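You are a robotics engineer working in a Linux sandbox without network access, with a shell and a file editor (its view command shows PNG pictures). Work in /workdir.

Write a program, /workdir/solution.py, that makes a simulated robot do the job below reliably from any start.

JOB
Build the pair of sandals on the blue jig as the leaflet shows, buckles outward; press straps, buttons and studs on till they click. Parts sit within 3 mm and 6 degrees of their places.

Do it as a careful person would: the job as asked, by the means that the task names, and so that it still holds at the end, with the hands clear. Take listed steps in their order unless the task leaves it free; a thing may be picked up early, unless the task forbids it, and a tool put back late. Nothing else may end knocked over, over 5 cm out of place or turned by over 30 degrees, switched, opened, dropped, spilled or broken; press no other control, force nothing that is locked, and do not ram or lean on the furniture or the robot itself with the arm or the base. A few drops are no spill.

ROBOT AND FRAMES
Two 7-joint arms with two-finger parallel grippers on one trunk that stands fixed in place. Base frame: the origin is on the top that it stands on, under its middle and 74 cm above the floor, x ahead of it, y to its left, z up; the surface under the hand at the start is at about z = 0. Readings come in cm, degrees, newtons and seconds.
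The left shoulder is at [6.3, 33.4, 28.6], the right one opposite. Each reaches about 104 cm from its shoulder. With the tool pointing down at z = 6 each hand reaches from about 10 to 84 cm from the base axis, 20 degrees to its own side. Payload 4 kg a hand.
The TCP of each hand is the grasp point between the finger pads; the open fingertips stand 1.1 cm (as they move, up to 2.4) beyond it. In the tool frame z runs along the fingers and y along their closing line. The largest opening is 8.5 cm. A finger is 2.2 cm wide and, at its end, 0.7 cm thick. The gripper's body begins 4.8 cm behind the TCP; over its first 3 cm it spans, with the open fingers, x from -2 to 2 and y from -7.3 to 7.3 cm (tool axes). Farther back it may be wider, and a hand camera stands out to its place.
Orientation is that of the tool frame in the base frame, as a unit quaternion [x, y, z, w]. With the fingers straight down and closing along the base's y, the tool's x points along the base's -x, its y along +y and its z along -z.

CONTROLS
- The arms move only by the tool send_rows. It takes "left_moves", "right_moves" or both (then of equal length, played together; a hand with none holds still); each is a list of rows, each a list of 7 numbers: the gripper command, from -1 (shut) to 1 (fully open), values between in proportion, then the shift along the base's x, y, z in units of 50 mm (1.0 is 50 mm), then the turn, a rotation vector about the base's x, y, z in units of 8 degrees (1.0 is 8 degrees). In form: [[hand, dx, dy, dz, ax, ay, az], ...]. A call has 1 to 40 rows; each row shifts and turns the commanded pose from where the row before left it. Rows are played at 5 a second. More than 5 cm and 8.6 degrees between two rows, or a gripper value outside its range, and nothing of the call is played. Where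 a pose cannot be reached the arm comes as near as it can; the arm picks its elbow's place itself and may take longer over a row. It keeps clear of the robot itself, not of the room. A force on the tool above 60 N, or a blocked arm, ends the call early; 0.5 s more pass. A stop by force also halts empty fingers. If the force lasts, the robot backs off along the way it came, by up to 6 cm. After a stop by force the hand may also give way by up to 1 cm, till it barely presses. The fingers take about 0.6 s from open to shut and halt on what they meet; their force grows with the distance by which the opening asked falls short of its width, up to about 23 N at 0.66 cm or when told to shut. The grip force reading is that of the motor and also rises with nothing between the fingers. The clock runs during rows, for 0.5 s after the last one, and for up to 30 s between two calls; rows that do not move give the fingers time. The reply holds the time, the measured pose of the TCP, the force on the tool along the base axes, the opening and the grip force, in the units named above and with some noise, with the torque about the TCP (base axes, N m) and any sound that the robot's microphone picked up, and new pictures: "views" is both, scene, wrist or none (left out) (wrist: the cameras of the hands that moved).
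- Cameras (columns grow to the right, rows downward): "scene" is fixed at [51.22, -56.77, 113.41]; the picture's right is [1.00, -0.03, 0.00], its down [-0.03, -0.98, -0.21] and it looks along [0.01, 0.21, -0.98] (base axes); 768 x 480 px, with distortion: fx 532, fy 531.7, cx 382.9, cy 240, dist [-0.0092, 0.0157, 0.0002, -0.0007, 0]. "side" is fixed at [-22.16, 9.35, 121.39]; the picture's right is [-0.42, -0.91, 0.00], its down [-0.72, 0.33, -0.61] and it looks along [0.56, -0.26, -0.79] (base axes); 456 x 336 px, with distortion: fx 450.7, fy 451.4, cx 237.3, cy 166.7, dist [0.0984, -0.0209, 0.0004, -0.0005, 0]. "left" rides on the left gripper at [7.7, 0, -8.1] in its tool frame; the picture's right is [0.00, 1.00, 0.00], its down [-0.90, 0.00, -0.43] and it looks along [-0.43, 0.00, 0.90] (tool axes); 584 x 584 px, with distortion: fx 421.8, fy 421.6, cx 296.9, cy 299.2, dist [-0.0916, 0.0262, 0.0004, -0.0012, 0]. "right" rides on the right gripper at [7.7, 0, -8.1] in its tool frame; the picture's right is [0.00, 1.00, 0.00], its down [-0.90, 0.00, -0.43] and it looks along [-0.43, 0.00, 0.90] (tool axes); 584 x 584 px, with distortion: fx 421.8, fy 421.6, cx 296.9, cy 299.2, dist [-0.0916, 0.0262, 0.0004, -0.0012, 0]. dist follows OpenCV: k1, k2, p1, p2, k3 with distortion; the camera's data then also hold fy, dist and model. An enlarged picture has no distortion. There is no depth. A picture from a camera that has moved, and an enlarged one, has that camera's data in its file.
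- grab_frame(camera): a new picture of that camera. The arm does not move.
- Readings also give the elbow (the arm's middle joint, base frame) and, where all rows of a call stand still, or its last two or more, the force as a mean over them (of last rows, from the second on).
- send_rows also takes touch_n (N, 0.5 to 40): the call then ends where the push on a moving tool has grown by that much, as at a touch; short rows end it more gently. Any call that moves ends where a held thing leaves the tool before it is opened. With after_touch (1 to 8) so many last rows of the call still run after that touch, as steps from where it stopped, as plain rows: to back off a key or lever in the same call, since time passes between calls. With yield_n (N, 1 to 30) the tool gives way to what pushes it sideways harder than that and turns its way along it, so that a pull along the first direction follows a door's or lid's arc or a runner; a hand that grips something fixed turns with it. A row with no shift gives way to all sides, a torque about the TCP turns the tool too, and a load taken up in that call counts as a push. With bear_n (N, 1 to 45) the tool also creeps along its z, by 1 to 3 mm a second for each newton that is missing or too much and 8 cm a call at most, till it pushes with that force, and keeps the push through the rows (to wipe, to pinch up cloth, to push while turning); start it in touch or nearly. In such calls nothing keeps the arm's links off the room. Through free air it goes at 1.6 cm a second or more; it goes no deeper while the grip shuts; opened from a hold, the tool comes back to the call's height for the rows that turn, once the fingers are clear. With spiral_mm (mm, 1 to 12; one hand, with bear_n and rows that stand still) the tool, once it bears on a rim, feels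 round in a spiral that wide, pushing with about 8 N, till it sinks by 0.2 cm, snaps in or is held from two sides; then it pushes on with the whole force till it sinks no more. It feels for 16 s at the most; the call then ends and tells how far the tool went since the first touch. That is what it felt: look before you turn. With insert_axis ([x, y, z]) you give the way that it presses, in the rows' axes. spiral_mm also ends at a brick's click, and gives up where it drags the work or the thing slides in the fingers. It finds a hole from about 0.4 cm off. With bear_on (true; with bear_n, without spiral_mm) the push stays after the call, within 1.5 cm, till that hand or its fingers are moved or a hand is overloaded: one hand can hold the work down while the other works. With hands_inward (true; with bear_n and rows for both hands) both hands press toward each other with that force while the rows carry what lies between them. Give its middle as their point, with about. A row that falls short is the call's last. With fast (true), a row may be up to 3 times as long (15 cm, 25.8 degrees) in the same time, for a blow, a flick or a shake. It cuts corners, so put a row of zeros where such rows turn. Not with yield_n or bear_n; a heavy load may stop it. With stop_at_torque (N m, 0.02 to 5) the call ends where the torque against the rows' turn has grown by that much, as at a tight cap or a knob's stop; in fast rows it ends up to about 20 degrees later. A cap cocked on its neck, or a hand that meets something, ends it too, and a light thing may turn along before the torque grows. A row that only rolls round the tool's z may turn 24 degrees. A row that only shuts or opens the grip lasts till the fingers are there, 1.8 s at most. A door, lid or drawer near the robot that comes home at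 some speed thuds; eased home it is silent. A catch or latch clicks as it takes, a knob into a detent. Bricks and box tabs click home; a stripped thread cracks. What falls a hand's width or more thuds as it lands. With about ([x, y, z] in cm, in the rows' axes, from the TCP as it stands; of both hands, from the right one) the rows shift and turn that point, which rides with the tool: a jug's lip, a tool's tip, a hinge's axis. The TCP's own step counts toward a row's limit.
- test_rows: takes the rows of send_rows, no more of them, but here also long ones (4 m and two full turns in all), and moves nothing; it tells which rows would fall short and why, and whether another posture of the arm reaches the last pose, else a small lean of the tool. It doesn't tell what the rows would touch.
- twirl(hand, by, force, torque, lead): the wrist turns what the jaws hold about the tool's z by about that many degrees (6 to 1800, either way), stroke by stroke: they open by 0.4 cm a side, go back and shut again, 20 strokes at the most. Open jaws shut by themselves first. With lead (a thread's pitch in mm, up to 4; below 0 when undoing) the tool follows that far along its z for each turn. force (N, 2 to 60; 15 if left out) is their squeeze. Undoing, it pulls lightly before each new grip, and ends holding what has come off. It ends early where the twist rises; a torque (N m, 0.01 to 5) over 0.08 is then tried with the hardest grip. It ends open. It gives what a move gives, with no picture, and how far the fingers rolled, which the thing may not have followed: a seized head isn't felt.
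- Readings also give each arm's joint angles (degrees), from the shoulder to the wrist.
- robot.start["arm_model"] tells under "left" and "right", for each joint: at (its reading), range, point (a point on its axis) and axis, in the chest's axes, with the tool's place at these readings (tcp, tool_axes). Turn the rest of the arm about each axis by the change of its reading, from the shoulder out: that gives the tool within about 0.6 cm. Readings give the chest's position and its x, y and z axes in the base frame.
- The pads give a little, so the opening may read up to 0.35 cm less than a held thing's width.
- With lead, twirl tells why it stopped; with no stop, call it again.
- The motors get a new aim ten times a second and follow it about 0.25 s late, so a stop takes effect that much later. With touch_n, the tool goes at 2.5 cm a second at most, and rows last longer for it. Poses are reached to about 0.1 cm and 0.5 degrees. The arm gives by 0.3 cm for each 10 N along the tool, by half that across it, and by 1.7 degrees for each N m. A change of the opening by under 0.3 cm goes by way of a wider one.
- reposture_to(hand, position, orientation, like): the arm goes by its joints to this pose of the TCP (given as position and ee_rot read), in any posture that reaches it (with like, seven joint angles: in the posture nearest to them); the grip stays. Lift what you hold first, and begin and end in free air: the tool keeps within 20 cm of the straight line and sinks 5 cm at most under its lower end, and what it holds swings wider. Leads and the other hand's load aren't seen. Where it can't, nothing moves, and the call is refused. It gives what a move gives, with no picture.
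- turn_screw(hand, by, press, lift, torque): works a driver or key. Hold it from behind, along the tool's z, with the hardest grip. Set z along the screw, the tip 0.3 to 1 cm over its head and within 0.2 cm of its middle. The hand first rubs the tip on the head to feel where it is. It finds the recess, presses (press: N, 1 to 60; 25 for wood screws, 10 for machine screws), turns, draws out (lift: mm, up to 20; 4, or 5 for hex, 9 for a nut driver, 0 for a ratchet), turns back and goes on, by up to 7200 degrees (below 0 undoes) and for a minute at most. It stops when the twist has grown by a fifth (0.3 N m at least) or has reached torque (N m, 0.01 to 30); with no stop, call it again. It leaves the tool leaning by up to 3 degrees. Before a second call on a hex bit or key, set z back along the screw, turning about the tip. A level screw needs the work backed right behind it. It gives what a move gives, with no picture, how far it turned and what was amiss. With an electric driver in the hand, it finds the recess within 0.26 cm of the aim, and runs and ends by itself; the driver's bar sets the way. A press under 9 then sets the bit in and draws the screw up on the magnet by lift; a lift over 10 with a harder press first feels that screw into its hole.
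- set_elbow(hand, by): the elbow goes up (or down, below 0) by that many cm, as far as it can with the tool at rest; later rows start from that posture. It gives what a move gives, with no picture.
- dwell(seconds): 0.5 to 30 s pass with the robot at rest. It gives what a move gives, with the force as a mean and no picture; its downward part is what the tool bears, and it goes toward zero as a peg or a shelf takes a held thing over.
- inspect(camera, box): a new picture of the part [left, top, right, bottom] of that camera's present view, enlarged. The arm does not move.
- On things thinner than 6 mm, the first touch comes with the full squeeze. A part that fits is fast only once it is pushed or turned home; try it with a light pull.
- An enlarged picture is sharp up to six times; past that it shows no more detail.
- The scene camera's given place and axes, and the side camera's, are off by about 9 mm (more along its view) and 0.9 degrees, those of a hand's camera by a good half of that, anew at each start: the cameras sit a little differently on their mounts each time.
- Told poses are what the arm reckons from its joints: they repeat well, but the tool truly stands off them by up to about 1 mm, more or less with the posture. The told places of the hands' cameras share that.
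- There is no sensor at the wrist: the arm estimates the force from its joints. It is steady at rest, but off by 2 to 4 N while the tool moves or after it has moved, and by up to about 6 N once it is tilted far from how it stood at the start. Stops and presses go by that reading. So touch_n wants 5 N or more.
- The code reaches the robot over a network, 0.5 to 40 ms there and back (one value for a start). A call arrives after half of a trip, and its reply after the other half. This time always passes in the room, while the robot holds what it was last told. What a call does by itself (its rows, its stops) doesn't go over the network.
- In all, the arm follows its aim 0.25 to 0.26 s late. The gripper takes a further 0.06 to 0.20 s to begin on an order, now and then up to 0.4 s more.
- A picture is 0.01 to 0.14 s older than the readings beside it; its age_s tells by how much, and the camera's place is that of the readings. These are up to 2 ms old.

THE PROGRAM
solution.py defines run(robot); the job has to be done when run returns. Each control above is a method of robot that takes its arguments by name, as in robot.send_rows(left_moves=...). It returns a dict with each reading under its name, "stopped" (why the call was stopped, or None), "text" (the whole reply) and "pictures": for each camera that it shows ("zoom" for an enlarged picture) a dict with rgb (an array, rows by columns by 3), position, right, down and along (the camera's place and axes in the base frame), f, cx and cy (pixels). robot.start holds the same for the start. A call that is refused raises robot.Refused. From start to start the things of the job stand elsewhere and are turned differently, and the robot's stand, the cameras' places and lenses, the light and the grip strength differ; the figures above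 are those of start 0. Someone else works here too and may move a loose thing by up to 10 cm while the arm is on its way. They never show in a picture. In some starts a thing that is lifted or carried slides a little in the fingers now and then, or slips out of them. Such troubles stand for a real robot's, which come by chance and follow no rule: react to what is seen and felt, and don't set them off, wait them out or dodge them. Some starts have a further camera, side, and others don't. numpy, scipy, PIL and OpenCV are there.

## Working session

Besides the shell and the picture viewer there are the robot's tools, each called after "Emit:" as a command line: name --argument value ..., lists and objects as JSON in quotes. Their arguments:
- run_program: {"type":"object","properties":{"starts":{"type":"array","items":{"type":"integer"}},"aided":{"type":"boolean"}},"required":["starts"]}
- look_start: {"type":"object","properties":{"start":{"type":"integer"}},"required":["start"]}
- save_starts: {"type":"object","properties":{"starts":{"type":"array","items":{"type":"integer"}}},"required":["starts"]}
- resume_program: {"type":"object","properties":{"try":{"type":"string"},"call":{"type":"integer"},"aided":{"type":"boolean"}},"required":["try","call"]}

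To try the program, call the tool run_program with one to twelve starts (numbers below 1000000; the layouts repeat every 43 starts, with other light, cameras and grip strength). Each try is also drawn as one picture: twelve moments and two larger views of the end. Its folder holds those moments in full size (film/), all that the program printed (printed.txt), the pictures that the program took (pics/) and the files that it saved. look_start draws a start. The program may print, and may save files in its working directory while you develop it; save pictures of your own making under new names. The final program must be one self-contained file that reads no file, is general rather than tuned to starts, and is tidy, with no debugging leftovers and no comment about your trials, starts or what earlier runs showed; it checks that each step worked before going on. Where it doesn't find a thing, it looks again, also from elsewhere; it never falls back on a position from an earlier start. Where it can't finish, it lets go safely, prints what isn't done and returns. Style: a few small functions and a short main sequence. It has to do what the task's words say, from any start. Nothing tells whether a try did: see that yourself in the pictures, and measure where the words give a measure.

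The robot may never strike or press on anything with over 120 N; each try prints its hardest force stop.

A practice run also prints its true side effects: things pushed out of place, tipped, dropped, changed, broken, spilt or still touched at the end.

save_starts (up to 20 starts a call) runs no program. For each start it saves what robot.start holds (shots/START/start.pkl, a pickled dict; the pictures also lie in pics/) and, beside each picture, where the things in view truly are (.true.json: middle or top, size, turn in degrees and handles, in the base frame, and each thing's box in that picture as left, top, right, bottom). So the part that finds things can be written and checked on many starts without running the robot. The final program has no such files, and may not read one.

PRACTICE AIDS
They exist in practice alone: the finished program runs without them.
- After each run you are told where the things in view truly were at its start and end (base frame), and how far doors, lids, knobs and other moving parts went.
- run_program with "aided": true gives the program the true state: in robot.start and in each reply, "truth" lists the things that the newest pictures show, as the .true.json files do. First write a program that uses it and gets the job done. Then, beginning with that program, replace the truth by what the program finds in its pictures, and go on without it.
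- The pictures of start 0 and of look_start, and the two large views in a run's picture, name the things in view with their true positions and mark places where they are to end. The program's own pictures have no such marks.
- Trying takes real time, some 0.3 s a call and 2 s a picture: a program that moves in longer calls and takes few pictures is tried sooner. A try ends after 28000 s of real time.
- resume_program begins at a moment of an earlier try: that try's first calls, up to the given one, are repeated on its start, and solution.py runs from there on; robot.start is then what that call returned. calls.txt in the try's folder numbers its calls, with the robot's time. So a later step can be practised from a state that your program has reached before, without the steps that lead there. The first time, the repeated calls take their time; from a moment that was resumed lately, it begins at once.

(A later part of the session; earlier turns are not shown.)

```bash
cd /workdir && cat src/e_know.py src/f_plan.py
```

```text
# ---------------------------------------------------------------- getting to know the place

def jig_sightings(robot):
    """Places of large blue patches in the first pictures, the likeliest first."""
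    patches = []
    for picture in robot.start['pictures'].values():
        view = View(picture)
        patches += [(area, view.on_level(middle, 1)) for _, middle, area in Sight(view, 'blue').blobs()]
    return [place for area, place in sorted(patches, key=lambda patch: -patch[0])
            if area > 30 and place[0] > 12 and norm(place) < 90]


def find_jig(bench):
    for place in jig_sightings(bench.robot)[:3] + [40 * heading(a) for a in (0, -45, 45)]:
        view = bench.look(place, 70, 48, lambda aim: 4 * slant(aim))
        for jig in recognise(Sight(view, 'blue'), [JIG]):
            if jig.support > 0.2:
                return jig
    raise Setback('the jig is nowhere to be seen')


def jig_views(bench, arm):
    """Views of the jig from near and far, each with the hand turned another way."""
    views = []

    def dislike(aim):
        return 4 * abs(slant(aim) - 20) + 300 * max([0] + [aim[:3, 1] @ view.tool[:3, 1] for view in views])

    for distance in 32, 32, 19, 19, 32, 19:
        views.append(bench.look(bench.jig.centre, 30, distance, dislike, [arm]))
    return views


def calibrate(arm, jig, views):
    """Find how the hand's camera truly sits, and the jig's exact pose."""
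    marks = []
    for view in views:
        sight = Sight(view, 'blue')
        seen = fit(fit(jig, [sight], (2, 2, 1, 0, 0, 3), 2.0), [sight], (1, 1, 1, 2, 2, 2), 0.4)
        points, planes, found = sight.edges(seen, 0.1)
        if seen.support > 0.25:
            marks.append((view.tool, apply(inv(seen.pose), points[found]), planes[found] @ view.pose[:3, :3]))
    if len(marks) < 3:
        raise Setback(f'the {arm.name} camera cannot make out the jig')

    def poses(x):
        return CAMERA_MOUNT @ frame(x[:3], x[3:6]), jig.pose @ frame((*x[6:8], 0), x[8] * Z)

    def misses(x):
        mount, pose = poses(x)
        off = [(apply(inv(tool @ mount) @ pose, points) * planes).sum(1) for tool, points, planes in marks]
        return np.r_[np.concatenate(off), 0.02 * x]

    arm.mount, jig.pose = poses(least_squares(misses, np.zeros(9)).x)


def survey_views(bench):
    """Views of the table all round the jig, taken from high above it."""
    views = []
    for x, y in (-36, -17), (-36, 17), (0, 22), (30, 17), (30, -17), (0, -22):
        point, eye = apply(bench.jig.pose, [[x, y, 0], [x / 2, y / 2 - 4, 48]])
        views.append(bench.look(point, 60, 50, lambda aim: 10 * norm(origin(aim) - eye)))
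    return views


def best_place(views, shape, poses):
    """Of these poses, the one at which the shape's rim best parts its colour from the table's."""
    poses, score = np.array(poses), 0
    for view, side in product(views, (-1, 1)):
        points = (shape.rims[:, :3] + 0.6 * side * shape.rims[:, 3:6]) @ poses[:, :3, :3].transpose(0, 2, 1)
        shares = sample(view.channel(shape.colour), view.project(points + poses[:, None, :3, 3]))
        if side < 0:
            inside = shares
        else:
            score += np.nansum(np.clip(inside - shares, -0.15, 0.15), axis=1)
    return Thing(shape, poses[score.argmax()])


def find_room(views, jig):
    """The wall behind the jig, the one to its right, and the leaflet that leans between them."""
    back, side = (best_place(views, WALL, [jig.pose @ frame(turn=(bearing + skew) * Z) @ frame(far * Y)
                                           for skew in range(-6, 7) for far in np.arange(30, 60, 0.7)])
                  for bearing in (0, -90))
    places = product(np.arange(-16, 20, 0.8), np.arange(-30, -12, 0.8), (-3, 0, 3))
    leaflet = best_place(views, LEAFLET, [back.pose @ frame((x, y, 0), skew * Z) @ frame(turn=50 * X) for x, y, skew in places])
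    return [back, side, leaflet]


def plausible(bench, thing):
    """Whether a part could lie there: near the jig, before the walls and not in the leaflet's place."""
    x, y, _ = apply(inv(bench.jig.pose), thing.centre)
    behind = [apply(inv(fixture.pose), thing.centre) for fixture in bench.fixtures if fixture.shape is WALL]
    return (abs(x) < 62 and abs(y) < 46 and all(place[1] < 0 for place in behind)
            and room_around(np.r_[thing.centre, 0.3][None], bench.fixtures) > 0)


def take_stock(bench, view, colours, least=0.0):
    """Add the parts that a view shows to the loose ones; of two in one place, the better fit stays."""
    for colour in colours:
        sight = Sight(view, colour, POLE[:3] + bench.mounted + [thing for thing in bench.loose if thing.examined])
        for thing in recognise(sight, [shape for shape in PARTS if shape.colour == colour]):
            rivals = [other for other in bench.loose if other.shape.colour == colour and not other.examined
                      and norm((other.centre - thing.centre)[:2]) < min(3.5, 1 + thing.shape.size[0] / 2)]
            if thing.support >= max([least] + [rival.support for rival in rivals]) and plausible(bench, thing):
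                bench.loose = [other for other in bench.loose if other not in rivals] + [thing]


def find_clutter(bench, views):
    """Points round the jig at which no view shows bare table, apart from where parts lie on the table itself."""
    cells, bare = apply(bench.jig.pose, np.mgrid[-48:48:0.5, -45:37:0.5, 0:1].T[0]), False
    for view in views:
        shades = np.nan_to_num(np.log(sample(view.rgb, view.project(cells)) + 0.02), nan=-9)
        grey, shade = np.ptp(shades, axis=2) < 0.17, shades.mean(2)
        even = cv2.morphologyEx(shade, cv2.MORPH_GRADIENT, np.ones((3, 3))) < 0.2
        bare |= grey & even & (abs(shade - np.median(shade[grey & (shade > -3)])) < 0.55)
    points = cells[::2, ::2][~bare[::2, ::2]]
    for thing in bench.loose:
        if thing.pose[2, 3] < 0.5 and thing.support > 0.6:
            offsets = abs(apply(inv(thing.pose), points) - thing.shape.centre)
            points = points[(offsets > thing.shape.size / 2 + 1.5).any(1)]
    return points


def get_to_know(bench):
    """Find the jig, the room and the loose parts, and calibrate both hands' cameras."""
    bench.jig = find_jig(bench)
    bench.mounted.append(bench.jig)
    views = survey_views(bench)
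    bench.fixtures += find_room(views, bench.jig)
    for arm in sorted(bench.arms, key=lambda arm: arm is not views[-1].arm):
        calibrate(arm, bench.jig, jig_views(bench, arm))
    for view in views:
        take_stock(bench, view, sorted({shape.colour for shape in PARTS}), 0.3)
    bench.clutter = find_clutter(bench, views)


def face_buckle(bench, thing, views):
    """Turn an arched strap round if its buckle is on the other leg, which takes a view of one leg from outside."""
    across = thing.pose[:3, 0]

    def sideways(camera):
        return unit(origin(camera) - thing.centre) @ across

    view = max(views, key=lambda view: abs(sideways(view.pose)))
    if abs(sideways(view.pose)) < 0.3:
        view = bench.look(thing.centre, 12, 28, lambda aim: 1500 * max(0.5 - abs(sideways(aim)), 0))
    side, pose = np.sign(sideways(view.pose)), fit(thing, [bench.sight(view, thing)], ON_TABLE, 0.4).pose
    spot = thing.shape.buckle * [side, side, 1] + block((0, -0.25, -0.15), (0, 0.25, 0.15))
    bare = np.nanmedian(sample(view.channel('pink'), view.project(apply(pose, spot)))) > 0.4
    if bare == (side > 0):
        thing.pose = thing.pose @ frame(turn=180 * Z)


def close_view(bench, thing, *earlier):
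    """A slanting view of a thing, from another side than the earlier ones."""
    rays = [unit(thing.centre - origin(view.pose)) for view in earlier]

    def dislike(aim):
        end_on = max(0.42 - abs(aim[:3, 2] @ thing.pose[:3, 0]), 0) if thing.shape in ARCHES and not rays else 0
        return 5 * abs(slant(aim) - 30) + 600 * end_on + sum(2500 * max(aim[:3, 2] @ ray - 0.8, 0) for ray in rays)

    return bench.look(thing.centre, norm(thing.shape.size) + 5, 28, dislike)


def make_out(sights, guess):
    """The part that two sights show near a guess: as parts are laid out if that fits, or else however it lies."""
    shapes = [shape for shape in PARTS if shape.colour == guess.shape.colour]
    found = [fit_both(thing, sights, ON_TABLE, 0.3) for thing in recognise(sights[0], shapes)]
    sure = [thing for thing in found if thing.support > (0.65 if thing.shape.period == 360 else 0.9)]
    if sure:
        return min(sure, key=lambda thing: norm(thing.centre - guess.centre))
    askew = [fit_both(thing, sights, ANYHOW, 0.4) for thing in recognise_fallen(sights, shapes) + [guess]]
    thing = max(found + askew, key=lambda thing: thing.support + 0.04 * (thing in found) + 0.04 * (lean(thing.pose) < 20))
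    if lean(thing.pose) < min(25 / norm(thing.shape.size), 6):
        thing = thing.turned(lean(thing.pose) * unit(np.cross(thing.pose[:3, 2], Z)))
    return thing


def examine(bench, guess):
    """Look from two sides at what was seen from afar, and return what is there now."""
    try:
        views = [close_view(bench, guess)]
        views.append(close_view(bench, guess, *views))
    finally:
        bench.loose.remove(guess)
    thing = make_out([bench.sight(view, guess) for view in views], guess)
    if thing.support < 0.55 or not plausible(bench, thing):
        return None
    thing.examined = True
    bench.loose.append(thing)
    if thing.shape in ARCHES and lean(thing.pose) < 1:
        face_buckle(bench, thing, views)
    return thing


def locate(bench, shapes):
    """A loose part of one of these shapes, freshly measured. What is gone is sought nearby, then everywhere."""
    colours = {shape.colour for shape in shapes}
    for search in range(3):
        for view in survey_views(bench) if search else ():
            take_stock(bench, view, colours)
        while guesses := [t for t in bench.loose if t.shape in shapes or t.shape.colour in colours and not t.examined]:
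            guess = max(guesses, key=lambda t: (t.examined, t.shape in shapes or t.support < 0.5,
                                                -norm(t.centre - bench.jig.centre)))
            with suppress(Setback):
                thing = examine(bench, guess)
                if thing and thing.shape in shapes:
                    return thing
                if guess.examined:
                    take_stock(bench, bench.look(guess.centre, 44, 42, lambda aim: 3 * slant(aim)), colours)
    raise Setback(f'the {shapes[0].name} is nowhere to be seen')


# ---------------------------------------------------------------- planning a carry

STEEPEST = 52       # the tool's greatest slant near the table


@dataclass(eq=False)
class Seat:
    """The place where a part belongs."""
    shape: Shape
    base: 'Seat'            # the seat of what it is mounted on; None on the table
    offset: np.ndarray      # its pose on that
    entry: float = 0.0      # how far above the seat it first meets what guides it
    floor: float = 0.0      # how high the surface around it stands above its underside
    clicks: bool = False
    thing: Thing = None     # the part, once it is there

    @property
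    def pose(self):
        return self.base.thing.pose @ self.offset if self.base else self.offset


@dataclass
class Reach:
    """One end of a carry: the tool's pose at the part, and the one above it where free air begins."""
    arm: Arm
    grip: Grip
    hold: np.ndarray        # the tool in the part's frame
    low: np.ndarray
    lift: float             # how far it goes straight up from there
    high: np.ndarray
    joints: np.ndarray
    cost: float
    seat: Seat = None


def holds(part, grip):
    """The tool poses, in the part's frame, for a grip: either way round, and tilted about the closing line."""
    point, span, up, tilts = grip.point, grip.span, Z, (10, 20, 30, 42)
    if lean(part.pose) > 30:
        span, up, tilts = -0.2, part.pose[2, :3], (20, 35, 43, 49)
        point = point + min(0.6, part.shape.size[2] / 4) * Z - 0.6 * up
    for flip, tilt in product((-90, 90), np.r_[0, tilts, np.negative(tilts)]):
        hold = frame(point, (grip.angle + flip) * Z)
        turn = frame(turn=(180 + tilt + np.degrees(np.arctan2(up @ hold[:3, 0], up[2]))) * Y)
        to_corner = (0.85 - span) * np.clip(tilt / 20, -1, 1)
        yield hold @ turn @ frame((to_corner, 0, span * abs(heading(tilt)[1]) - fingertip(grip.width)))


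def fouls(shape, grip, hold):
    """Whether some other piece of the part is in the fingers' way."""
    x, y, z = apply(inv(hold), shape.corners).T
    return np.any((abs(x) < 1.1) & (abs(abs(y) - grip.width / 2 - 1.3) < 0.7) & (z < fingertip(grip.width)))


def lowest_tip(tool, gap):
    return apply(tool, np.vstack(finger_blocks(gap)))[:, 2].min()


def underside(thing):
    return thing.corners[:, 2].min()


def reach_for(bench, arm, part, grip, hold, lift, ignore):
    """How the arm gets to a part in this hold and away with it, straight up at first; None if it cannot."""
    low, load = part.pose @ hold, Thing(part.shape, inv(hold))
    joints = arm.posture(low)
    if joints is None or slant(low) > STEEPEST:
        return None
    room = bench.clearance(arm, joints, min(grip.width + 1.2, WIDE_OPEN), ignore=ignore)
    start = raised(low, lift)
    back = low[:3, 2] / low[2, 2] * max(CARRY_HEIGHT - underside(part) - lift, 1.5)
    for drift in (0, 6 * unit(part.centre * [1, 1, 0]), -back * [1, 1, 0]) if room > -0.1 else ():
        way = [arm.posture(frame(share * (back + drift)) @ start) for share in (0.25, 0.6, 1)]
        if all(posture is not None for posture in way):
            rooms = [room] + [bench.clearance(arm, posture, grip.width, load, ignore) for posture in way]
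            rooms.append(bench.clearance(arm, way[-1], ignore=ignore) - 0.3)
            if min(rooms) > -0.1:
                cost = 5 * slant(low) + strain(joints) + strain(way[-1]) + 150 * max(1.2 - min(rooms), 0) ** 2
                return Reach(arm, grip, hold, low, lift, frame(back + drift) @ start, way[-1], cost)
    return None


def tip_left(hold):
    """How far a part in this hold is still tipped over when it is laid down as upright as can be."""
    return 90 * np.ceil((slant(hold) - STEEPEST) / 90)


def pick_ups(bench, part, grips, ignore):
    """All the ways to pick a part up as it lies."""
    on_rest = len(part.shape.levels) > 1 and abs(underside(part) - part.shape.levels[0]) < 0.3
    floor = max(underside(part) - 0.7 * on_rest, 0)
    for grip in grips:
        for hold in holds(part, grip):
            lack = max(floor + 0.15 - lowest_tip(part.pose @ hold, grip.width), 0)
            low = raised(part.pose @ hold, lack)
            hold = inv(part.pose) @ low
            if lack > (0.2 if lean(part.pose) < 1 else 0.7) or fouls(part.shape, grip, hold):
                continue
            doubt = sum(400 * (low[:3, 1] @ old[:3, 1]) ** 2 / (1 + norm(origin(low - old))) for old in bench.balked)
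            for arm in bench.arms:
                if reach := reach_for(bench, arm, part, grip, hold, 1.8, ignore):
                    yield replace(reach, cost=reach.cost + doubt + 6 * tip_left(hold) + 40 / grip.width * (not grip.mounts))


def set_downs(bench, pick, seat, ignore):
    """All the ways to put a part that is held like this into a seat."""
    if seat.base:
        level = seat.pose[2, 3] + seat.floor + 0.7
        ignore = ignore + [seat.base.thing] + [t for t in bench.mounted if t.pose[2, 3] + t.shape.size[2] < level]
    for spin in range(0, 360, seat.shape.period if seat.base else 360):
        part = Thing(seat.shape, seat.pose @ frame(turn=spin * Z))
        short = max(underside(part) + seat.floor - lowest_tip(part.pose @ pick.hold, pick.grip.width), 0)
        if short < (0.1 if seat.base else 1.5):
            if reach := reach_for(bench, pick.arm, part, pick.grip, pick.hold, seat.entry + short + 1, ignore):
                swing = abs(reach.joints - pick.joints).max()
                yield replace(reach, seat=seat, cost=reach.cost + 200 * short + swing / 5)


def best_carry(bench, picks, seat, ignore):
    """The cheapest way into a seat, as cost, pick-up and set-down."""
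    best = np.inf, None, None
    for pick in sorted(picks, key=lambda reach: reach.cost):
        if pick.cost + 5 * slant(seat.pose @ pick.hold) + 15 < best[0]:
            for put in set_downs(bench, pick, seat, ignore):
                best = min(best, (pick.cost + put.cost, pick, put), key=itemgetter(0))
    return best


def free_spots(bench, part, lie):
    """Seats on the bare table with room for a part that lies like this, the handiest first."""
    taken = np.vstack([bench.clutter] + [balls_of(thing)[:, :3] for thing in bench.things(part)]) * [1, 1, 0]
    grid = apply(bench.jig.pose, [(x, y, 0) for x, y in product(range(-38, 39, 2), range(-34, 25, 2))])
    rooms = np.minimum(KDTree(taken).query(grid)[0],
                       [room_around(np.r_[spot + Z, 0][None], [bench.jig] + bench.fixtures) for spot in grid])
    away = cdist(grid[:, :2], [arm.shoulder[:2] for arm in bench.arms])
    merit = np.minimum(rooms, part.shape.size.max() / 2 + 6) - np.maximum(abs(away - 46) - 14, 0).min(1)
    merit[rooms < part.shape.size[0] / 2 + 2] = -np.inf
    lying = Thing(part.shape, lie)
    for _ in range(10):
        spot = grid[merit.argmax()]
        for yaw in range(0, 360, 45) if np.isfinite(merit.max()) else ():
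            pose = frame(spot, yaw * Z) @ frame(-np.r_[lying.centre[:2], underside(lying)]) @ lie
            there = Thing(part.shape, pose)
            if min(room_around(np.insert(taken, 3, 0, axis=1), [there]), room_around(balls_of(there), [bench.jig])) > 2:
                yield Seat(part.shape, None, pose)
        merit[norm(grid - spot, axis=1) < 10] = -np.inf


def best_stop(bench, part, picks, seat):
    """The cheapest way to a spot from which the part is easier to bring to its seat, as for best_carry."""
    best = np.inf, None, None
    for pick in sorted(picks, key=lambda reach: reach.cost)[:6]:
        lie = frame(turn=tip_left(pick.hold) * unit(np.cross(Z, pick.hold[:3, 2])))
        stops = free_spots(bench, part, lie) if pick.cost + 5 * slant(lie @ pick.hold) + 150 < best[0] else ()
        puts = [put for stop in stops for put in set_downs(bench, pick, stop, [part])]
        for put in sorted(puts, key=lambda reach: reach.cost):
            there = Thing(part.shape, put.seat.pose)
            if pick.cost + put.cost + 120 > best[0]:
                break
            if tip_left(pick.hold):
                onward = 200 + 200 * there.pose[:3, 2] @ unit(there.centre - pick.arm.shoulder * [1, 1, 0])
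            else:
                grips = [grip for grip in part.shape.grips if grip.mounts]
                onward = best_carry(bench, pick_ups(bench, there, grips, [part]), seat, [part])[0]
            best = min(best, (pick.cost + put.cost + min(onward, 2000), pick, put), key=itemgetter(0))
    return best


def plan_carry(bench, part, seat):
    """Pick-up and set-down of the next carry: home if that can be, or else to a handier spot."""
    picks = [replace(pick, cost=pick.cost + bench.effort(pick.arm, pick.joints) / 6)
             for pick in pick_ups(bench, part, part.shape.grips, [part])]
    cost, pick, put = best_carry(bench, [p for p in picks if p.grip.mounts and lean(part.pose) < 1], seat, [part])
    if cost > 700:
        _, pick, put = min((cost - 350, pick, put), best_stop(bench, part, picks, seat), key=itemgetter(0))
    if pick is None:
        raise Setback(f'neither hand can bring the {part.shape.name} to its place')
    return pick, put
```

```bash
cd /workdir && cat src/g_work.py src/z_dev.py; cat build.sh ed.py lg.sh sim.py mc.py why.py sn.py
```

```text
# ---------------------------------------------------------------- handling the parts

DITHER = 0.11 * np.array([[0, 0], [0, 0], [-1, 0], [1, 0], [0, 1], [0, -1], [-2, 0], [2, 0]])


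def level_axes(tool):
    """Axes with z up and y along the closing line."""
    return frame(turn=np.degrees(np.arctan2(-tool[0, 1], tool[1, 1])) * Z)


def check_load(bench, arm):
    """See how the part sits in the fingers, in case it has slid; returns the view."""
    held = Thing(arm.load.shape, arm.tool @ arm.load.pose)
    view = arm.picture(held.centre - 1.5 * Z, norm(held.shape.size) + 6)
    held.pose = view.tool @ arm.load.pose
    sight, axes, large = bench.sight(view, held), level_axes(view.tool), held.shape.size.max() > 4
    seen = fit(held, [sight], (0.3, 0.1, 0, 0, 0, 2), 0.3, axes)
    if arm.load.examined:
        held.support = sight.support(held) + 0.08
        slid = [fit(held, [sight], (0.4, 0.1, *large * np.array([0.1, 1, 1]) * ease, 1.5), 0.3 * ease, axes)
                for ease in (1, 3)]
        seen = best_of([held, seen, slid[0], replace(slid[1], support=slid[1].support - 0.08)], 1)[0]
    arm.load = Thing(held.shape, inv(view.tool) @ seen.pose, seen.support, examined=True)
    return view


def withdraw(reach):
    reach.arm.slide(raised(reach.arm.aim, reach.lift), reach.high)


def let_go(reach):
    arm = reach.arm
    arm.load = None
    arm.open_to(max(arm.gap, reach.grip.width) + 1.0)
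    withdraw(reach)
    arm.open_to(WIDE_OPEN)


def pick_up(bench, part, reach):
    """Look once more from just above the part, grip it and lift it."""
    arm, start = reach.arm, raised(reach.low, reach.lift)
    bench.travel(arm, reach.joints)
    arm.opening = min(reach.grip.width + 1.2, WIDE_OPEN)
    rise = part.corners[:, 2].max() + 0.7 - lowest_tip(start, arm.opening)
    arm.slide(start + np.clip(rise / (reach.high - start)[2, 3], 0, 1) * (reach.high - start), touch_n=10)
    seen = fit(part, [bench.sight(arm.picture(part.centre, norm(part.shape.size) + 2), part)], ON_TABLE, 0.4)
    if seen.support < 0.55 * part.support:
        let_go(reach)
        raise Setback(f'the {part.shape.name} is no longer where it was')
    low = seen.pose @ reach.hold
    if arm.slide(raised(low, reach.lift), low, pace=0.4, touch_n=10):
        arm.open_to(0)
    bench.loose.remove(part)
    if abs(arm.gap - reach.grip.width + 0.1) < 0.45 and not arm.empty:
        arm.load = Thing(part.shape, frame(origin(inv(arm.tool) @ low) * [1, 0, 1]) @ inv(reach.hold))
        check_load(bench, arm)
    if arm.load is None or arm.load.support < 0.35:
        bench.loose.append(part)
        bench.balked.append(low)
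        let_go(reach)
        raise Setback(f'the fingers missed the {part.shape.name}')
    withdraw(reach)


def lay_down(bench, reach):
    """Leave the held part on the table."""
    arm, part = reach.arm, Thing(reach.seat.shape, reach.seat.pose, examined=True)
    bench.travel(arm, reach.joints)
    check_load(bench, arm)
    if not arm.slide(raised(part.pose @ inv(arm.load.pose), reach.lift), touch_n=10):
        bench.clutter = np.vstack([bench.clutter, part.centre])
        withdraw(reach)
        raise Setback(f'there is no room to lay the {part.shape.name} down')
    arm.lower(reach.lift + 0.6, 6)
    let_go(reach)
    bench.loose.append(part)


def aim_at(bench, arm, seat):
    """Measure the held part and what it goes on, both in one picture."""
    view = check_load(bench, arm)
    base, held = seat.base.thing, Thing(seat.shape, view.tool @ arm.load.pose)
    seen = fit(base, [bench.sight(view, base, held)], (0.3, 0.3, 0 if base.shape in ARCHES else 0.1, 0, 0, 1), 0.45)
    return (seen if seen.support > 0.4 else base).pose @ seat.offset


def insert(arm, seat, home):
    """Lower the held part into its seat, and press it home if it went in. True if it is seated."""
    clicks = arm.clicks

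    def seated(leeway=0.15):
        return arm.clicks > clicks if seat.clicks else (arm.tool - home)[2, 3] < leeway

    arm.slide(raised(home, seat.entry + 0.35), pace=0.4, touch_n=10)
    arm.lower(seat.entry + 0.4, 7)
    if not seated() and (arm.tool - home)[2, 3] < seat.entry - 0.22:
        arm.press(seated, 24 if seat.clicks else 10)
    return seated(0.28)


def lies_home(bench, arm, part):
    """Whether a part that was just let go of is seen to lie fully down in its seat."""
    views = [arm.picture(part.centre, norm(part.shape.size) + 4)]
    views.append(close_view(bench, part, *views))
    seen = fit_both(part, [bench.sight(view, part) for view in views], (0.3, 0.3, 0.3, 3, 3, 10), 0.5)
    return seen.support > 0.25 and (seen.support < 0.5 or (seen.corners - part.corners)[:, 2].max() < 0.38)


def mount(bench, reach):
    """Put the held part into its seat, aiming afresh and a little aside after each miss."""
    arm, seat = reach.arm, reach.seat
    spin = inv(seat.pose) @ reach.low @ inv(reach.hold)
    axes = level_axes(reach.low)[:3, :2]
    hover = frame(axes @ [0, 1.6 * (seat.shape in FOOTBEDS)] + (seat.entry + 0.8) * Z)
    bench.travel(arm, reach.joints)
    check_load(bench, arm)
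    part = Thing(seat.shape, seat.pose @ spin, examined=True)
    for dither in DITHER:
        if arm.load.support < 0.35 or not arm.slide(hover @ part.pose @ inv(arm.load.pose), touch_n=10):
            break
        pose = aim_at(bench, arm, seat) @ spin
        part.pose = raised(pose, (part.pose - pose)[2, 3])
        home = frame(axes @ dither) @ pose @ inv(arm.load.pose)
        if insert(arm, seat, home):
            let_go(reach)
            bench.loose.append(part)
            if not (seat.clicks or lies_home(bench, arm, part)):
                raise Setback(f'the {seat.shape.name} does not lie as it should')
            seat.thing = part
            bench.mounted.append(bench.loose.pop())
            return
        arm.slide(raised(home, seat.entry + 0.5), pace=0.5)
    withdraw(reach)
    raise Setback(f'the {seat.shape.name} does not go in as it is held')


def free_hand(bench, pick, seat):
    """After a setback, lay aside what the hand still holds, or note where it fell."""
    arm = pick.arm
    for _ in range(3):
        if arm.load and not arm.empty:
            grasp = replace(pick, hold=inv(arm.load.pose), joints=arm.joints)
            with suppress(Setback):
                if put := best_stop(bench, arm.load, [grasp], seat)[2]:
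                    lay_down(bench, put)
    if arm.load:
        part, arm.load, start = arm.load, None, arm.aim
        if not arm.empty:
            arm.lower(start[2, 3], 7)
        part.pose = arm.tool @ part.pose
        bench.loose.append(replace(part, pose=raised(part.pose, -underside(part))))
        arm.open_to(WIDE_OPEN)
        arm.slide(start)


def carry(bench, seats):
    """Fetch a part for one of these seats and mount it, or at least bring it to where that is easier."""
    part = locate(bench, [seat.shape for seat in seats])
    seat = min((s for s in seats if s.shape is part.shape), key=lambda s: norm(origin(s.pose) - part.centre))
    pick, put = plan_carry(bench, part, seat)
    try:
        pick_up(bench, part, pick)
        (mount if put.seat is seat else lay_down)(bench, put)
    finally:
        free_hand(bench, pick, seat)


def press_again(bench, part):
    """Press on a mounted part with the fingertips, in case it is the one that was heard to pop."""
    grip = Grip((0, -0.5, 5.2), 0, 4.1) if part.shape in HEEL_STRAPS else Grip(part.shape.size[2] * Z, 0, 0)
    reaches = [reach_for(bench, arm, part, grip, hold, 1.5, bench.mounted)
               for arm, hold in product(bench.arms, holds(part, grip))]
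    for reach in sorted(filter(None, reaches), key=lambda reach: reach.cost)[:1]:
        arm, clicks = reach.arm, bench.clicks
        bench.travel(arm, reach.joints)
        arm.open_to(grip.width)
        if arm.slide(raised(reach.low, 1), touch_n=10):
            arm.lower(1.2, 7)
            arm.press(lambda: bench.clicks > clicks, 14)
        withdraw(reach)
        arm.open_to(WIDE_OPEN)


# ---------------------------------------------------------------- the job

def seats_of(jig, side):
    """The seats of the left (0) or right (1) sandal, in the leaflet's order."""
    def at(x, y, z):
        return frame((x if side else -x, y, z))

    sole = Seat(SOLES[side], Seat(JIG, None, jig.pose, thing=jig), at(6.15, 0.33, 1.0), 1.1)
    middle = Seat(MIDDLE_STRAPS[side], sole, at(0.042, -0.685, 0.6), 1.1, 1.1, True)
    toe = Seat(TOE_STRAPS[side], sole, at(0.008, 4.106, 0.6), 1.1, 1.1, True)
    return [sole,
            Seat(CUSHION, sole, at(*POCKET[:2], 1.1), 0.6, 0.6),
            Seat(FOOTBEDS[side], sole, at(0, 0, 1.7), 0.6),
            Seat(HEEL_STRAPS[side], sole, at(-0.022, -5.082, 0.6), 1.1, 1.1, True),
            middle, toe,
            Seat(LARGE_FLOWER, toe, at(0, 0, 4.53), 1.67),
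            Seat(SMALL_FLOWER, toe, at(0, 0, 5.03), 1.17),
            Seat(BUTTONS[side], toe, at(0, 0, 5.56), 0.64, clicks=True),
            Seat(STUDS[side], middle, at(0, 0, 6.04), 0.66, clicks=True)]


def do_step(bench, seats):
    """Fill the like seats of both sandals, beginning afresh after each setback."""
    for _ in range(14):
        try:
            carry(bench, [seat for seat in seats if seat.thing is None])
        except Setback as setback:
            print(f'Setback: {setback}.')
        if all(seat.thing for seat in seats):
            return
    raise Setback('a step failed again and again')


def make_fast(bench, seats):
    """See to it that as many joints have clicked as there are straps, buttons and studs in place."""
    parts = [seat.thing for seat in seats if seat.clicks and seat.thing]
    for part in 2 * parts[::-1]:
        if bench.clicks < len(parts):
            with suppress(Setback):
                press_again(bench, part)
    return bench.clicks >= len(parts)


def run(robot):
    bench, steps = Bench(robot), []
    try:
        get_to_know(bench)
        steps = list(zip(seats_of(bench.jig, 0), seats_of(bench.jig, 1)))
        for seats in steps:
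            do_step(bench, seats)
            fast = make_fast(bench, sum(steps, ()))
        print('Both sandals are built.' if fast else 'Not done: a joint came apart and did not click again.')
    except Setback as setback:
        missing = ', '.join(seat.shape.name for seat in sum(steps, ()) if seat.thing is None)
        print(f'Not done, since {setback}. Still to be mounted: {missing or "all parts"}.')
    for arm in bench.arms:
        with suppress(Setback):
            bench.park(arm)
# ---- dev
import pickle, time, traceback, re
np.set_printoptions(precision=2, suppress=True, linewidth=200)
LOG=[]; T0=time.time(); NPIC=[0]
def ps(T):
    return '%s %s'%(origin(T).round(2),Rotation.from_matrix(T[:3,:3]).as_euler('ZYX',degrees=True)[::-1].round(1))
class Rec:
    def __init__(s,robot):
        s.r=robot; s.start=robot.start; s.Refused=robot.Refused; s.t=0; s.n=0
    def __getattr__(s,name):
        def call(**kw):
            s.n+=1
            try: r=getattr(s.r,name)(**kw)
            except s.Refused as e:
                LOG.append((name,kw,str(e))); print('  REFUSED',name,str(e)[:150],np.round(kw.get('like',0))); raise
            q={k:v for k,v in r.items() if k!='pictures'}
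            q['pictures']={c:dict(p,rgb=cv2.imencode('.jpg',p['rgb'],[1,97,cv2.IMWRITE_JPEG_SAMPLING_FACTOR,cv2.IMWRITE_JPEG_SAMPLING_FACTOR_444])[1]) for c,p in (r.get('pictures') or {}).items()}
            LOG.append((name,kw,q)); s.t=r.get('time',s.t)
            if name=='inspect': NPIC[0]+=1
            elif name in('send_rows','reposture_to'):
                h=kw.get('hand') or ('left' if 'left_moves' in kw else 'right')
                extra=[l for l in r['text'].split('\n') if l and not l.startswith(('left_','right_','time','chest','truth','left joints','right joints','head pan','stops so far'))]
                print('   #%d t%.0f %s %s p%s F%s gap %.2f'%(s.n,s.t,name[:4],h[0],np.array(r[h+'_position']),np.array(r[h+'_contact_force']).round(0),r[h+'_finger_gap']),np.round(r[h+'_joint angles']).astype(int) if name[0]=='r' else '',re.sub(r'stopped in row \d+ .\w+ hand.: the force on the tool changed.*got','TOUCH',' '.join(extra))[:200])
            return r
        return call
VIEWS=[]; FITS=[]
def pk(t): return (t.shape.name,t.pose.copy(),float(t.support))
_vi=View.__init__
def _v(s,picture,arm=None):
    _vi(s,picture,arm); s.n=len(LOG)
    if arm: VIEWS.append(dict(n=s.n,arm=arm.name,gap=arm.gap,gains=s.gains))
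View.__init__=_v
_si=Sight.__init__
def _s(s,view,colour,others=(),*a,**k): _si(s,view,colour,others,*a,**k); s.others=[pk(t) for t in others if t not in POLE]
Sight.__init__=_s
_fit=fit
def fit(thing,sights,slack,reach,axes=np.eye(4)):
    out=_fit(thing,sights,slack,reach,axes); who=__import__('sys')._getframe(1).f_code.co_name
    if who not in('<listcomp>','<genexpr>','recognise','recognise_fallen','fit_both','check_load'):
        FITS.append(dict(who=who,a=pk(thing),b=pk(out),sights=[(s.view.n,s.others) for s in sights],slack=slack,reach=reach,axes=axes,n=sights[-1].view.n))
        print('  fit #%d %s %s %s %.2f'%(sights[-1].view.n,who,thing.shape.name,ps(inv(thing.pose)@out.pose),out.support))
    return out
_recognise=recognise
def recognise(sight,*a,**k):
    who=__import__('sys')._getframe(1).f_code.co_name
    for t in _recognise(sight,*a,**k):
        FITS.append(dict(who='recognise',a=pk(t),b=pk(t),sights=[(sight.view.n,sight.others)],n=sight.view.n))
        yield t
SNAP=[]
def snap(tag,**k):
    b=BENCH; SNAP.append(dict(tag=tag,n=len(LOG),fix=[t.pose for t in b.fixtures[4:]],loose=[pk(t)+(t.examined,) for t in b.loose],mounted=[pk(t) for t in b.mounted],clutter=b.clutter,balked=list(b.balked),replies=[{k:v for k,v in a.reply.items() if k!='pictures'} for a in b.arms],**k))
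def logfit(who,a,b,sights):
    FITS.extend(dict(who=who,a=pk(a),b=pk(b),sights=[(s.view.n,s.others) for s in sights[:i+1]],n=sights[i].view.n) for i in range(len(sights)))
_mo=make_out
def make_out(sights,guess):
    c=time.process_time(); t=_mo(sights,guess); logfit('make_out',guess,t,sights)
    print('  see #%d #%d %s (%.2f) -> %s %s %.2f cpu %.1f'%(sights[0].view.n,sights[1].view.n,guess.shape.name,guess.support,t.shape.name,ps(t.pose),t.support,time.process_time()-c)); return t
_fb=fit_both
def fit_both(thing,sights,*a):
    t=_fb(thing,sights,*a)
    if __import__('sys')._getframe(1).f_code.co_name=='lies_home':
        logfit('lies_home',thing,t,sights); print('  HOME #%d %s %s dz %.2f sup %.2f'%(sights[1].view.n,t.shape.name,ps(inv(thing.pose)@t.pose),(t.corners-thing.corners)[:,2].max(),t.support))
    return t
_cl=check_load
def check_load(bench,arm):
    a=arm.load; v=_cl(bench,arm); A,B=(replace(t,pose=v.tool@t.pose) for t in (a,arm.load)); ax=level_axes(v.tool)[:3,:3]
    FITS.append(dict(who='check_load',a=pk(A),b=pk(B),sights=[(v.n,[pk(t) for t in bench.things()])],n=v.n))
    print('  load #%d %s %s %.2f'%(v.n,(B.centre-A.centre)@ax,(turn_of(B.pose@inv(A.pose))@ax).round(1),B.support)); return v
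_pc=plan_carry
def plan_carry(bench,part,seat):
    snap('plan',part=bench.loose.index(part),seat=seat.pose); c=time.process_time(); pick,put=_pc(bench,part,seat)
    print('PLAN',part.shape.name,ps(part.pose),round(part.support,2),pick.arm.name,'tilt',round(slant(pick.low)),'cost',round(pick.cost),round(put.cost),'home' if put.seat is seat else 'RELAY '+ps(put.seat.pose),'cpu %.1f'%(time.process_time()-c)); return pick,put
_in=insert
def insert(arm,seat,home):
    n=len(LOG); ok=_in(arm,seat,home); T=[l[2] for l in LOG[n:]]; h=arm.name
    print('  INS',seat.shape.name,'OK' if ok else 'MISS','#%d'%n,(np.array(T[0][h+'_position'])-origin(home))@level_axes(home)[:3,:2],' '.join('%.2f/%.0f%s'%(r[h+'_position'][2]-home[2,3],r[h+'_contact_force'][2],'<%s>'%r['heard'] if r.get('heard') else '') for r in T[1:])); return ok
_pa=press_again
def press_again(bench,part): print('! PRESS AGAIN',part.shape.name); _pa(bench,part)
_bi=Bench.__init__
def _b(s,robot):
    global BENCH; _bi(s,robot); BENCH=s
Bench.__init__=_b
_run=run
def run(robot):
    rec=Rec(robot); import sys; out=sys.stdout
    if type(robot).__name__!='Replay': sys.stdout=open('log.txt','w',buffering=1)
    try: _run(rec)
    except Exception: traceback.print_exc(file=__import__('sys').stdout)
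    finally:
        if type(robot).__name__!='Replay':
            pickle.dump((robot.start,LOG),open('log.pkl','wb'))
        pickle.dump(SNAP,open('snap.pkl','wb'))
        pickle.dump((VIEWS,FITS,{a.name:a.mount for a in BENCH.arms}),open('fits.pkl','wb'))
        if type(robot).__name__!='Replay':
            sys.stdout=out; print(''.join([l for l in open('log.txt') if l.startswith(('!','Not','Trace','Setb','Both'))][-8:]),end='')
        print('END sim %.0f real %.0f cpu %.0f pics %d'%(rec.t,time.time()-T0,time.process_time(),NPIC[0]))
cd /workdir; cat src/[a-y]_*.py > core.py; if [ "$1" = final ]; then cp core.py solution.py; else cat core.py src/z_dev.py > solution.py; fi; python3 -c "import solution"
def sub(f,*pairs):
    f='/workdir/src/'+f; s=open(f).read()
    for a,b in zip(pairs[::2],pairs[1::2]):
        assert s.count(a)==1,(s.count(a),a)
        s=s.replace(a,b)
    open(f,'w').write(s)
def between(f,a,b,new):
    f='/workdir/src/'+f; s=open(f).read(); i=s.index(a); j=s.index(b,i+1) if b else len(s)
    open(f,'w').write(s[:i]+new+s[j:])
# sh lg.sh run 'pattern' before after max [all]
if [ -n "$6" ]; then F='XXXX'; else F='^   #'; fi
grep -vE "$F" runs/$(echo $1 | sed 's/_/_start/')/log.txt | sed -E 's/ +/ /g; s/\[ /[/g; s/ \]/]/g; s/\[-?0\. -?0\. (-?[0-9.]+)\]/y\1/g' | grep -B${3:-0} -A${4:-0} -m${5:-99} -E "$2" | cut -c1-150
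"""kinematic stand-in for the robot: renders the models, to shake out plain bugs and test the planner"""
import sys,time,pickle,json
import solution as S
from solution import *
from reach import truth
J=pickle.load(open('jigs.pkl','rb'))
NAME={s.name:s for s in PARTS}
def parts(s):
    out=[]
    for t in truth(s):
        n=t['name'].replace('sandal ','').replace('flower button','yellow button').replace('strap stud','yellow stud'); sh=NAME[n]
        T=frame([*t['centre'][:2],sh.levels[0]],t['yaw']*Z) if 'yaw' in t else None
        if T is None: T=frame([*t['centre'][:2],sh.levels[0]],[v for k,v in t.items() if 'turn' in k][0]*Z)
        c=sh.centre*[1,1,0]+(0 if sh.buckle is None else .14*np.sign(sh.buckle[0])*X)
        out.append(Thing(sh,T@frame(-c),1))
    return out
def bench_of(s):
    class R: Refused=KeyError; start=pickle.load(open(f'shots/{s}/start.pkl','rb'))
    b=Bench(R); b.jig=Thing(JIG,frame([*J[s][:2],0],J[s][2]*Z)); b.mounted=[b.jig]; F=b.jig.pose
    b.fixtures+=[Thing(WALL,F@frame(45.5*Y)),Thing(WALL,F@frame(turn=-90*Z)@frame(45.5*Y)),Thing(LEAFLET,F@frame([2,25,0],50*X))]
    b.loose=parts(s); return b
if __name__=='__main__':
  for s in map(int,sys.argv[1:]):
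    b=bench_of(s); out=[]; t0=time.time()
    for seats in zip(seats_of(b.jig,0),seats_of(b.jig,1)):
        for seat in seats:
            c=[t for t in b.loose if t.shape is seat.shape]
            if c:
                part=min(c,key=lambda t:norm(t.centre-origin(seat.pose))); nm=''.join(w[:2] for w in part.shape.name.split()); t=time.time()
                try:
                    pick,put=S._pc(b,part,seat); st=put.seat
                    if st.base is None or pick.cost+put.cost>330: out.append('%s %s t%d c%d+%d%s'%(nm,pick.arm.name[0],slant(pick.low)+.5,pick.cost,put.cost,'' if st.base else ' RELAY'))
                except Setback: out.append(nm+' FAIL %s'%part.centre[:2])
                if time.time()-t>8: out[-1:]=[''.join(out[-1:])+' (%ds)'%(time.time()-t)]
                b.loose.remove(part)
            seat.thing=Thing(seat.shape,seat.pose); b.mounted.append(seat.thing)
    print(s,'%ds'%(time.time()-t0),'; '.join(out),flush=True)
from sim import *
import copy
B={s:bench_of(s) for s in range(30)}
sh=np.array([[6,33],[6,-33]])
far=max(norm(sh-t.centre[:2],axis=1).min() for b in B.values() for t in b.loose); near=min(norm(sh-t.centre[:2],axis=1).min()-norm(t.shape.size[:2])/2 for b in B.values() for t in b.loose); pole=min(norm(t.centre[:2])-norm(t.shape.size[:2])/2 for b in B.values() for t in b.loose)
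STR=[*HEEL_STRAPS,*ARCHES]
def make(k):
    rng=np.random.default_rng(k); b=bench_of(k%30)
    st=[t for t in b.loose if t.shape in STR]
    for t,i in zip(st,rng.permutation(6)):
        c=t.centre*[1,1,0]; t.shape=STR[i]; t.pose=frame(c,rng.uniform(0,360)*Z)@frame(-t.shape.centre*[1,1,0])
    for t in b.loose:
        if t.shape.period==60: t.pose=t.pose@frame(turn=rng.uniform(0,60)*Z)
    return b
if __name__=='__main__':
  print(far,near,pole)
  for k in range(int(sys.argv[1]),int(sys.argv[2])):
    b=make(k); out=[]; t0=time.time()
    for seats in zip(seats_of(b.jig,0),seats_of(b.jig,1)):
        for seat in seats:
            c=[t for t in b.loose if t.shape is seat.shape]
            if c:
                part=min(c,key=lambda t:norm(t.centre-origin(seat.pose))); nm=part.shape.name
                try:
                    for hop in range(4):
                        pick,put=S._pc(b,part,seat); a=pick.arm
                        for x in b.arms: x.reply=dict(x.reply); x.reply[x.name+'_joint angles']=b.parked(x)*x.signs; x.reply[x.name+'_finger_gap']=8.5
                        a.load=None; b.route(a,pick.joints); a.reply[a.name+'_joint angles']=pick.joints*a.signs; a.reply[a.name+'_finger_gap']=pick.grip.width
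                        a.load=Thing(part.shape,inv(pick.hold)); b.route(a,put.joints); a.load=None
                        if put.seat is seat: break
                        part.pose=put.seat.pose
                    if hop>1: out.append(nm+' hops %d'%hop)
                except Setback as e: out.append('FAIL %s %s %s %s'%(nm,part.centre[:2],apply(inv(b.jig.pose),part.centre)[:2],str(e)[:30])); a.load=None
                b.loose.remove(part)
            seat.thing=Thing(seat.shape,seat.pose); b.mounted.append(seat.thing)
    print(k,'%ds'%(time.time()-t0),'; '.join(out),flush=True)
from sn import *
import mc
def parts_of(b,arm,q,gap=WIDE_OPEN,load=None,ignore=()):
    tool,links=arm.skeleton(q); hand=hand_points(round(gap,1)); hand=np.c_[apply(tool,hand[:,:3]),hand[:,3]]
    if load: hand=np.vstack([hand,balls_of(Thing(load.shape,tool@load.pose))])
    balls=np.vstack([hand,links[12:]]); o=b.other(arm); idle=o.skeleton(b.parked(o))[1]
    r=[(room_around(hand,[t]),'h-'+t.shape.name) for t in b.fixtures]+[(room_around(links[12:],[t]),'l-'+t.shape.name) for t in b.fixtures]+[(room_around(balls+[0,0,.3,0],[t]),t.shape.name) for t in b.things(*ignore)]
    r+=[((cdist(balls[:,:3],idle[:,:3])-idle[:,3]-balls[:,3:]).min(),'idle'),(cdist(hand[:,:3],links[:12,:3]).min()-5.5,'self'),(balls[balls[:,3]>.5,2].min()-.8,'table')]
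    return '%.1f %s'%min(r)
def why(b,part):
    print(part.shape.name,ps(part.pose)); out=[]
    for arm in b.arms:
      for grip in part.shape.grips:
        for hold in holds(part,grip):
            low=part.pose@hold; q=arm.posture(low)
            if q is not None: out.append('%s g%d t%d %s%s'%(arm.name[0],grip.angle,slant(low)+.5,parts_of(b,arm,q,grip.width+1.2,ignore=[part]),' OK' if reach_for(b,arm,part,grip,hold,1.8,[part]) else ''))
    out.sort(key=lambda s:-float(s.split()[3])); print('  ',len(out),'; '.join(out[:8]))
if __name__=='__main__':
    b,part,seat=restore('015_6'); print(b.robot.start['arm_model']['left']['range']); why(b,part)
    for k,nm in ((15,'left sole'),(32,'right heel strap'),(44,'right toe strap'),(88,'left heel strap'),(27,'right footbed'),(28,'left middle strap'),(9,'right footbed'),(23,'right footbed')):
        b=mc.make(k); print(k,b.jig.centre,end=' '); why(b,[t for t in b.loose if t.shape.name==nm][0])
from rp import *
def restore(name,k=-1,n=None):
    d='runs/'+name.replace('_','_start'); SN=pickle.load(open(d+'/snap.pkl','rb')); s=SN[k] if n is None else [x for x in SN if x['n']>=n][0]
    class R: Refused=KeyError; start=pickle.load(open(d+'/log.pkl','rb'))[0]
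    b=Bench(R); b.fixtures+=[Thing(sh,p) for sh,p in zip((WALL,WALL,LEAFLET),s['fix'])]
    b.loose=[replace(up(t),examined=t[3]) for t in s['loose']]; b.mounted=[up(t) for t in s['mounted']]; b.jig=b.mounted[0]; b.clutter=s['clutter']; b.balked=s['balked']
    for a,r in zip(b.arms,s['replies']): a.reply=r
    part=b.loose[s['part']]; seats=seats_of(b.jig,0)+seats_of(b.jig,1)
    for st in seats:
        if st.base.thing: st.thing=next((t for t in b.mounted if t.shape is st.shape and norm(origin(t.pose-st.pose))<1.5),None)
    seat=min((x for x in seats if x.shape is part.shape and x.base.thing),key=lambda x:norm(origin(x.pose-s['seat'])))
    return b,part,seat
```

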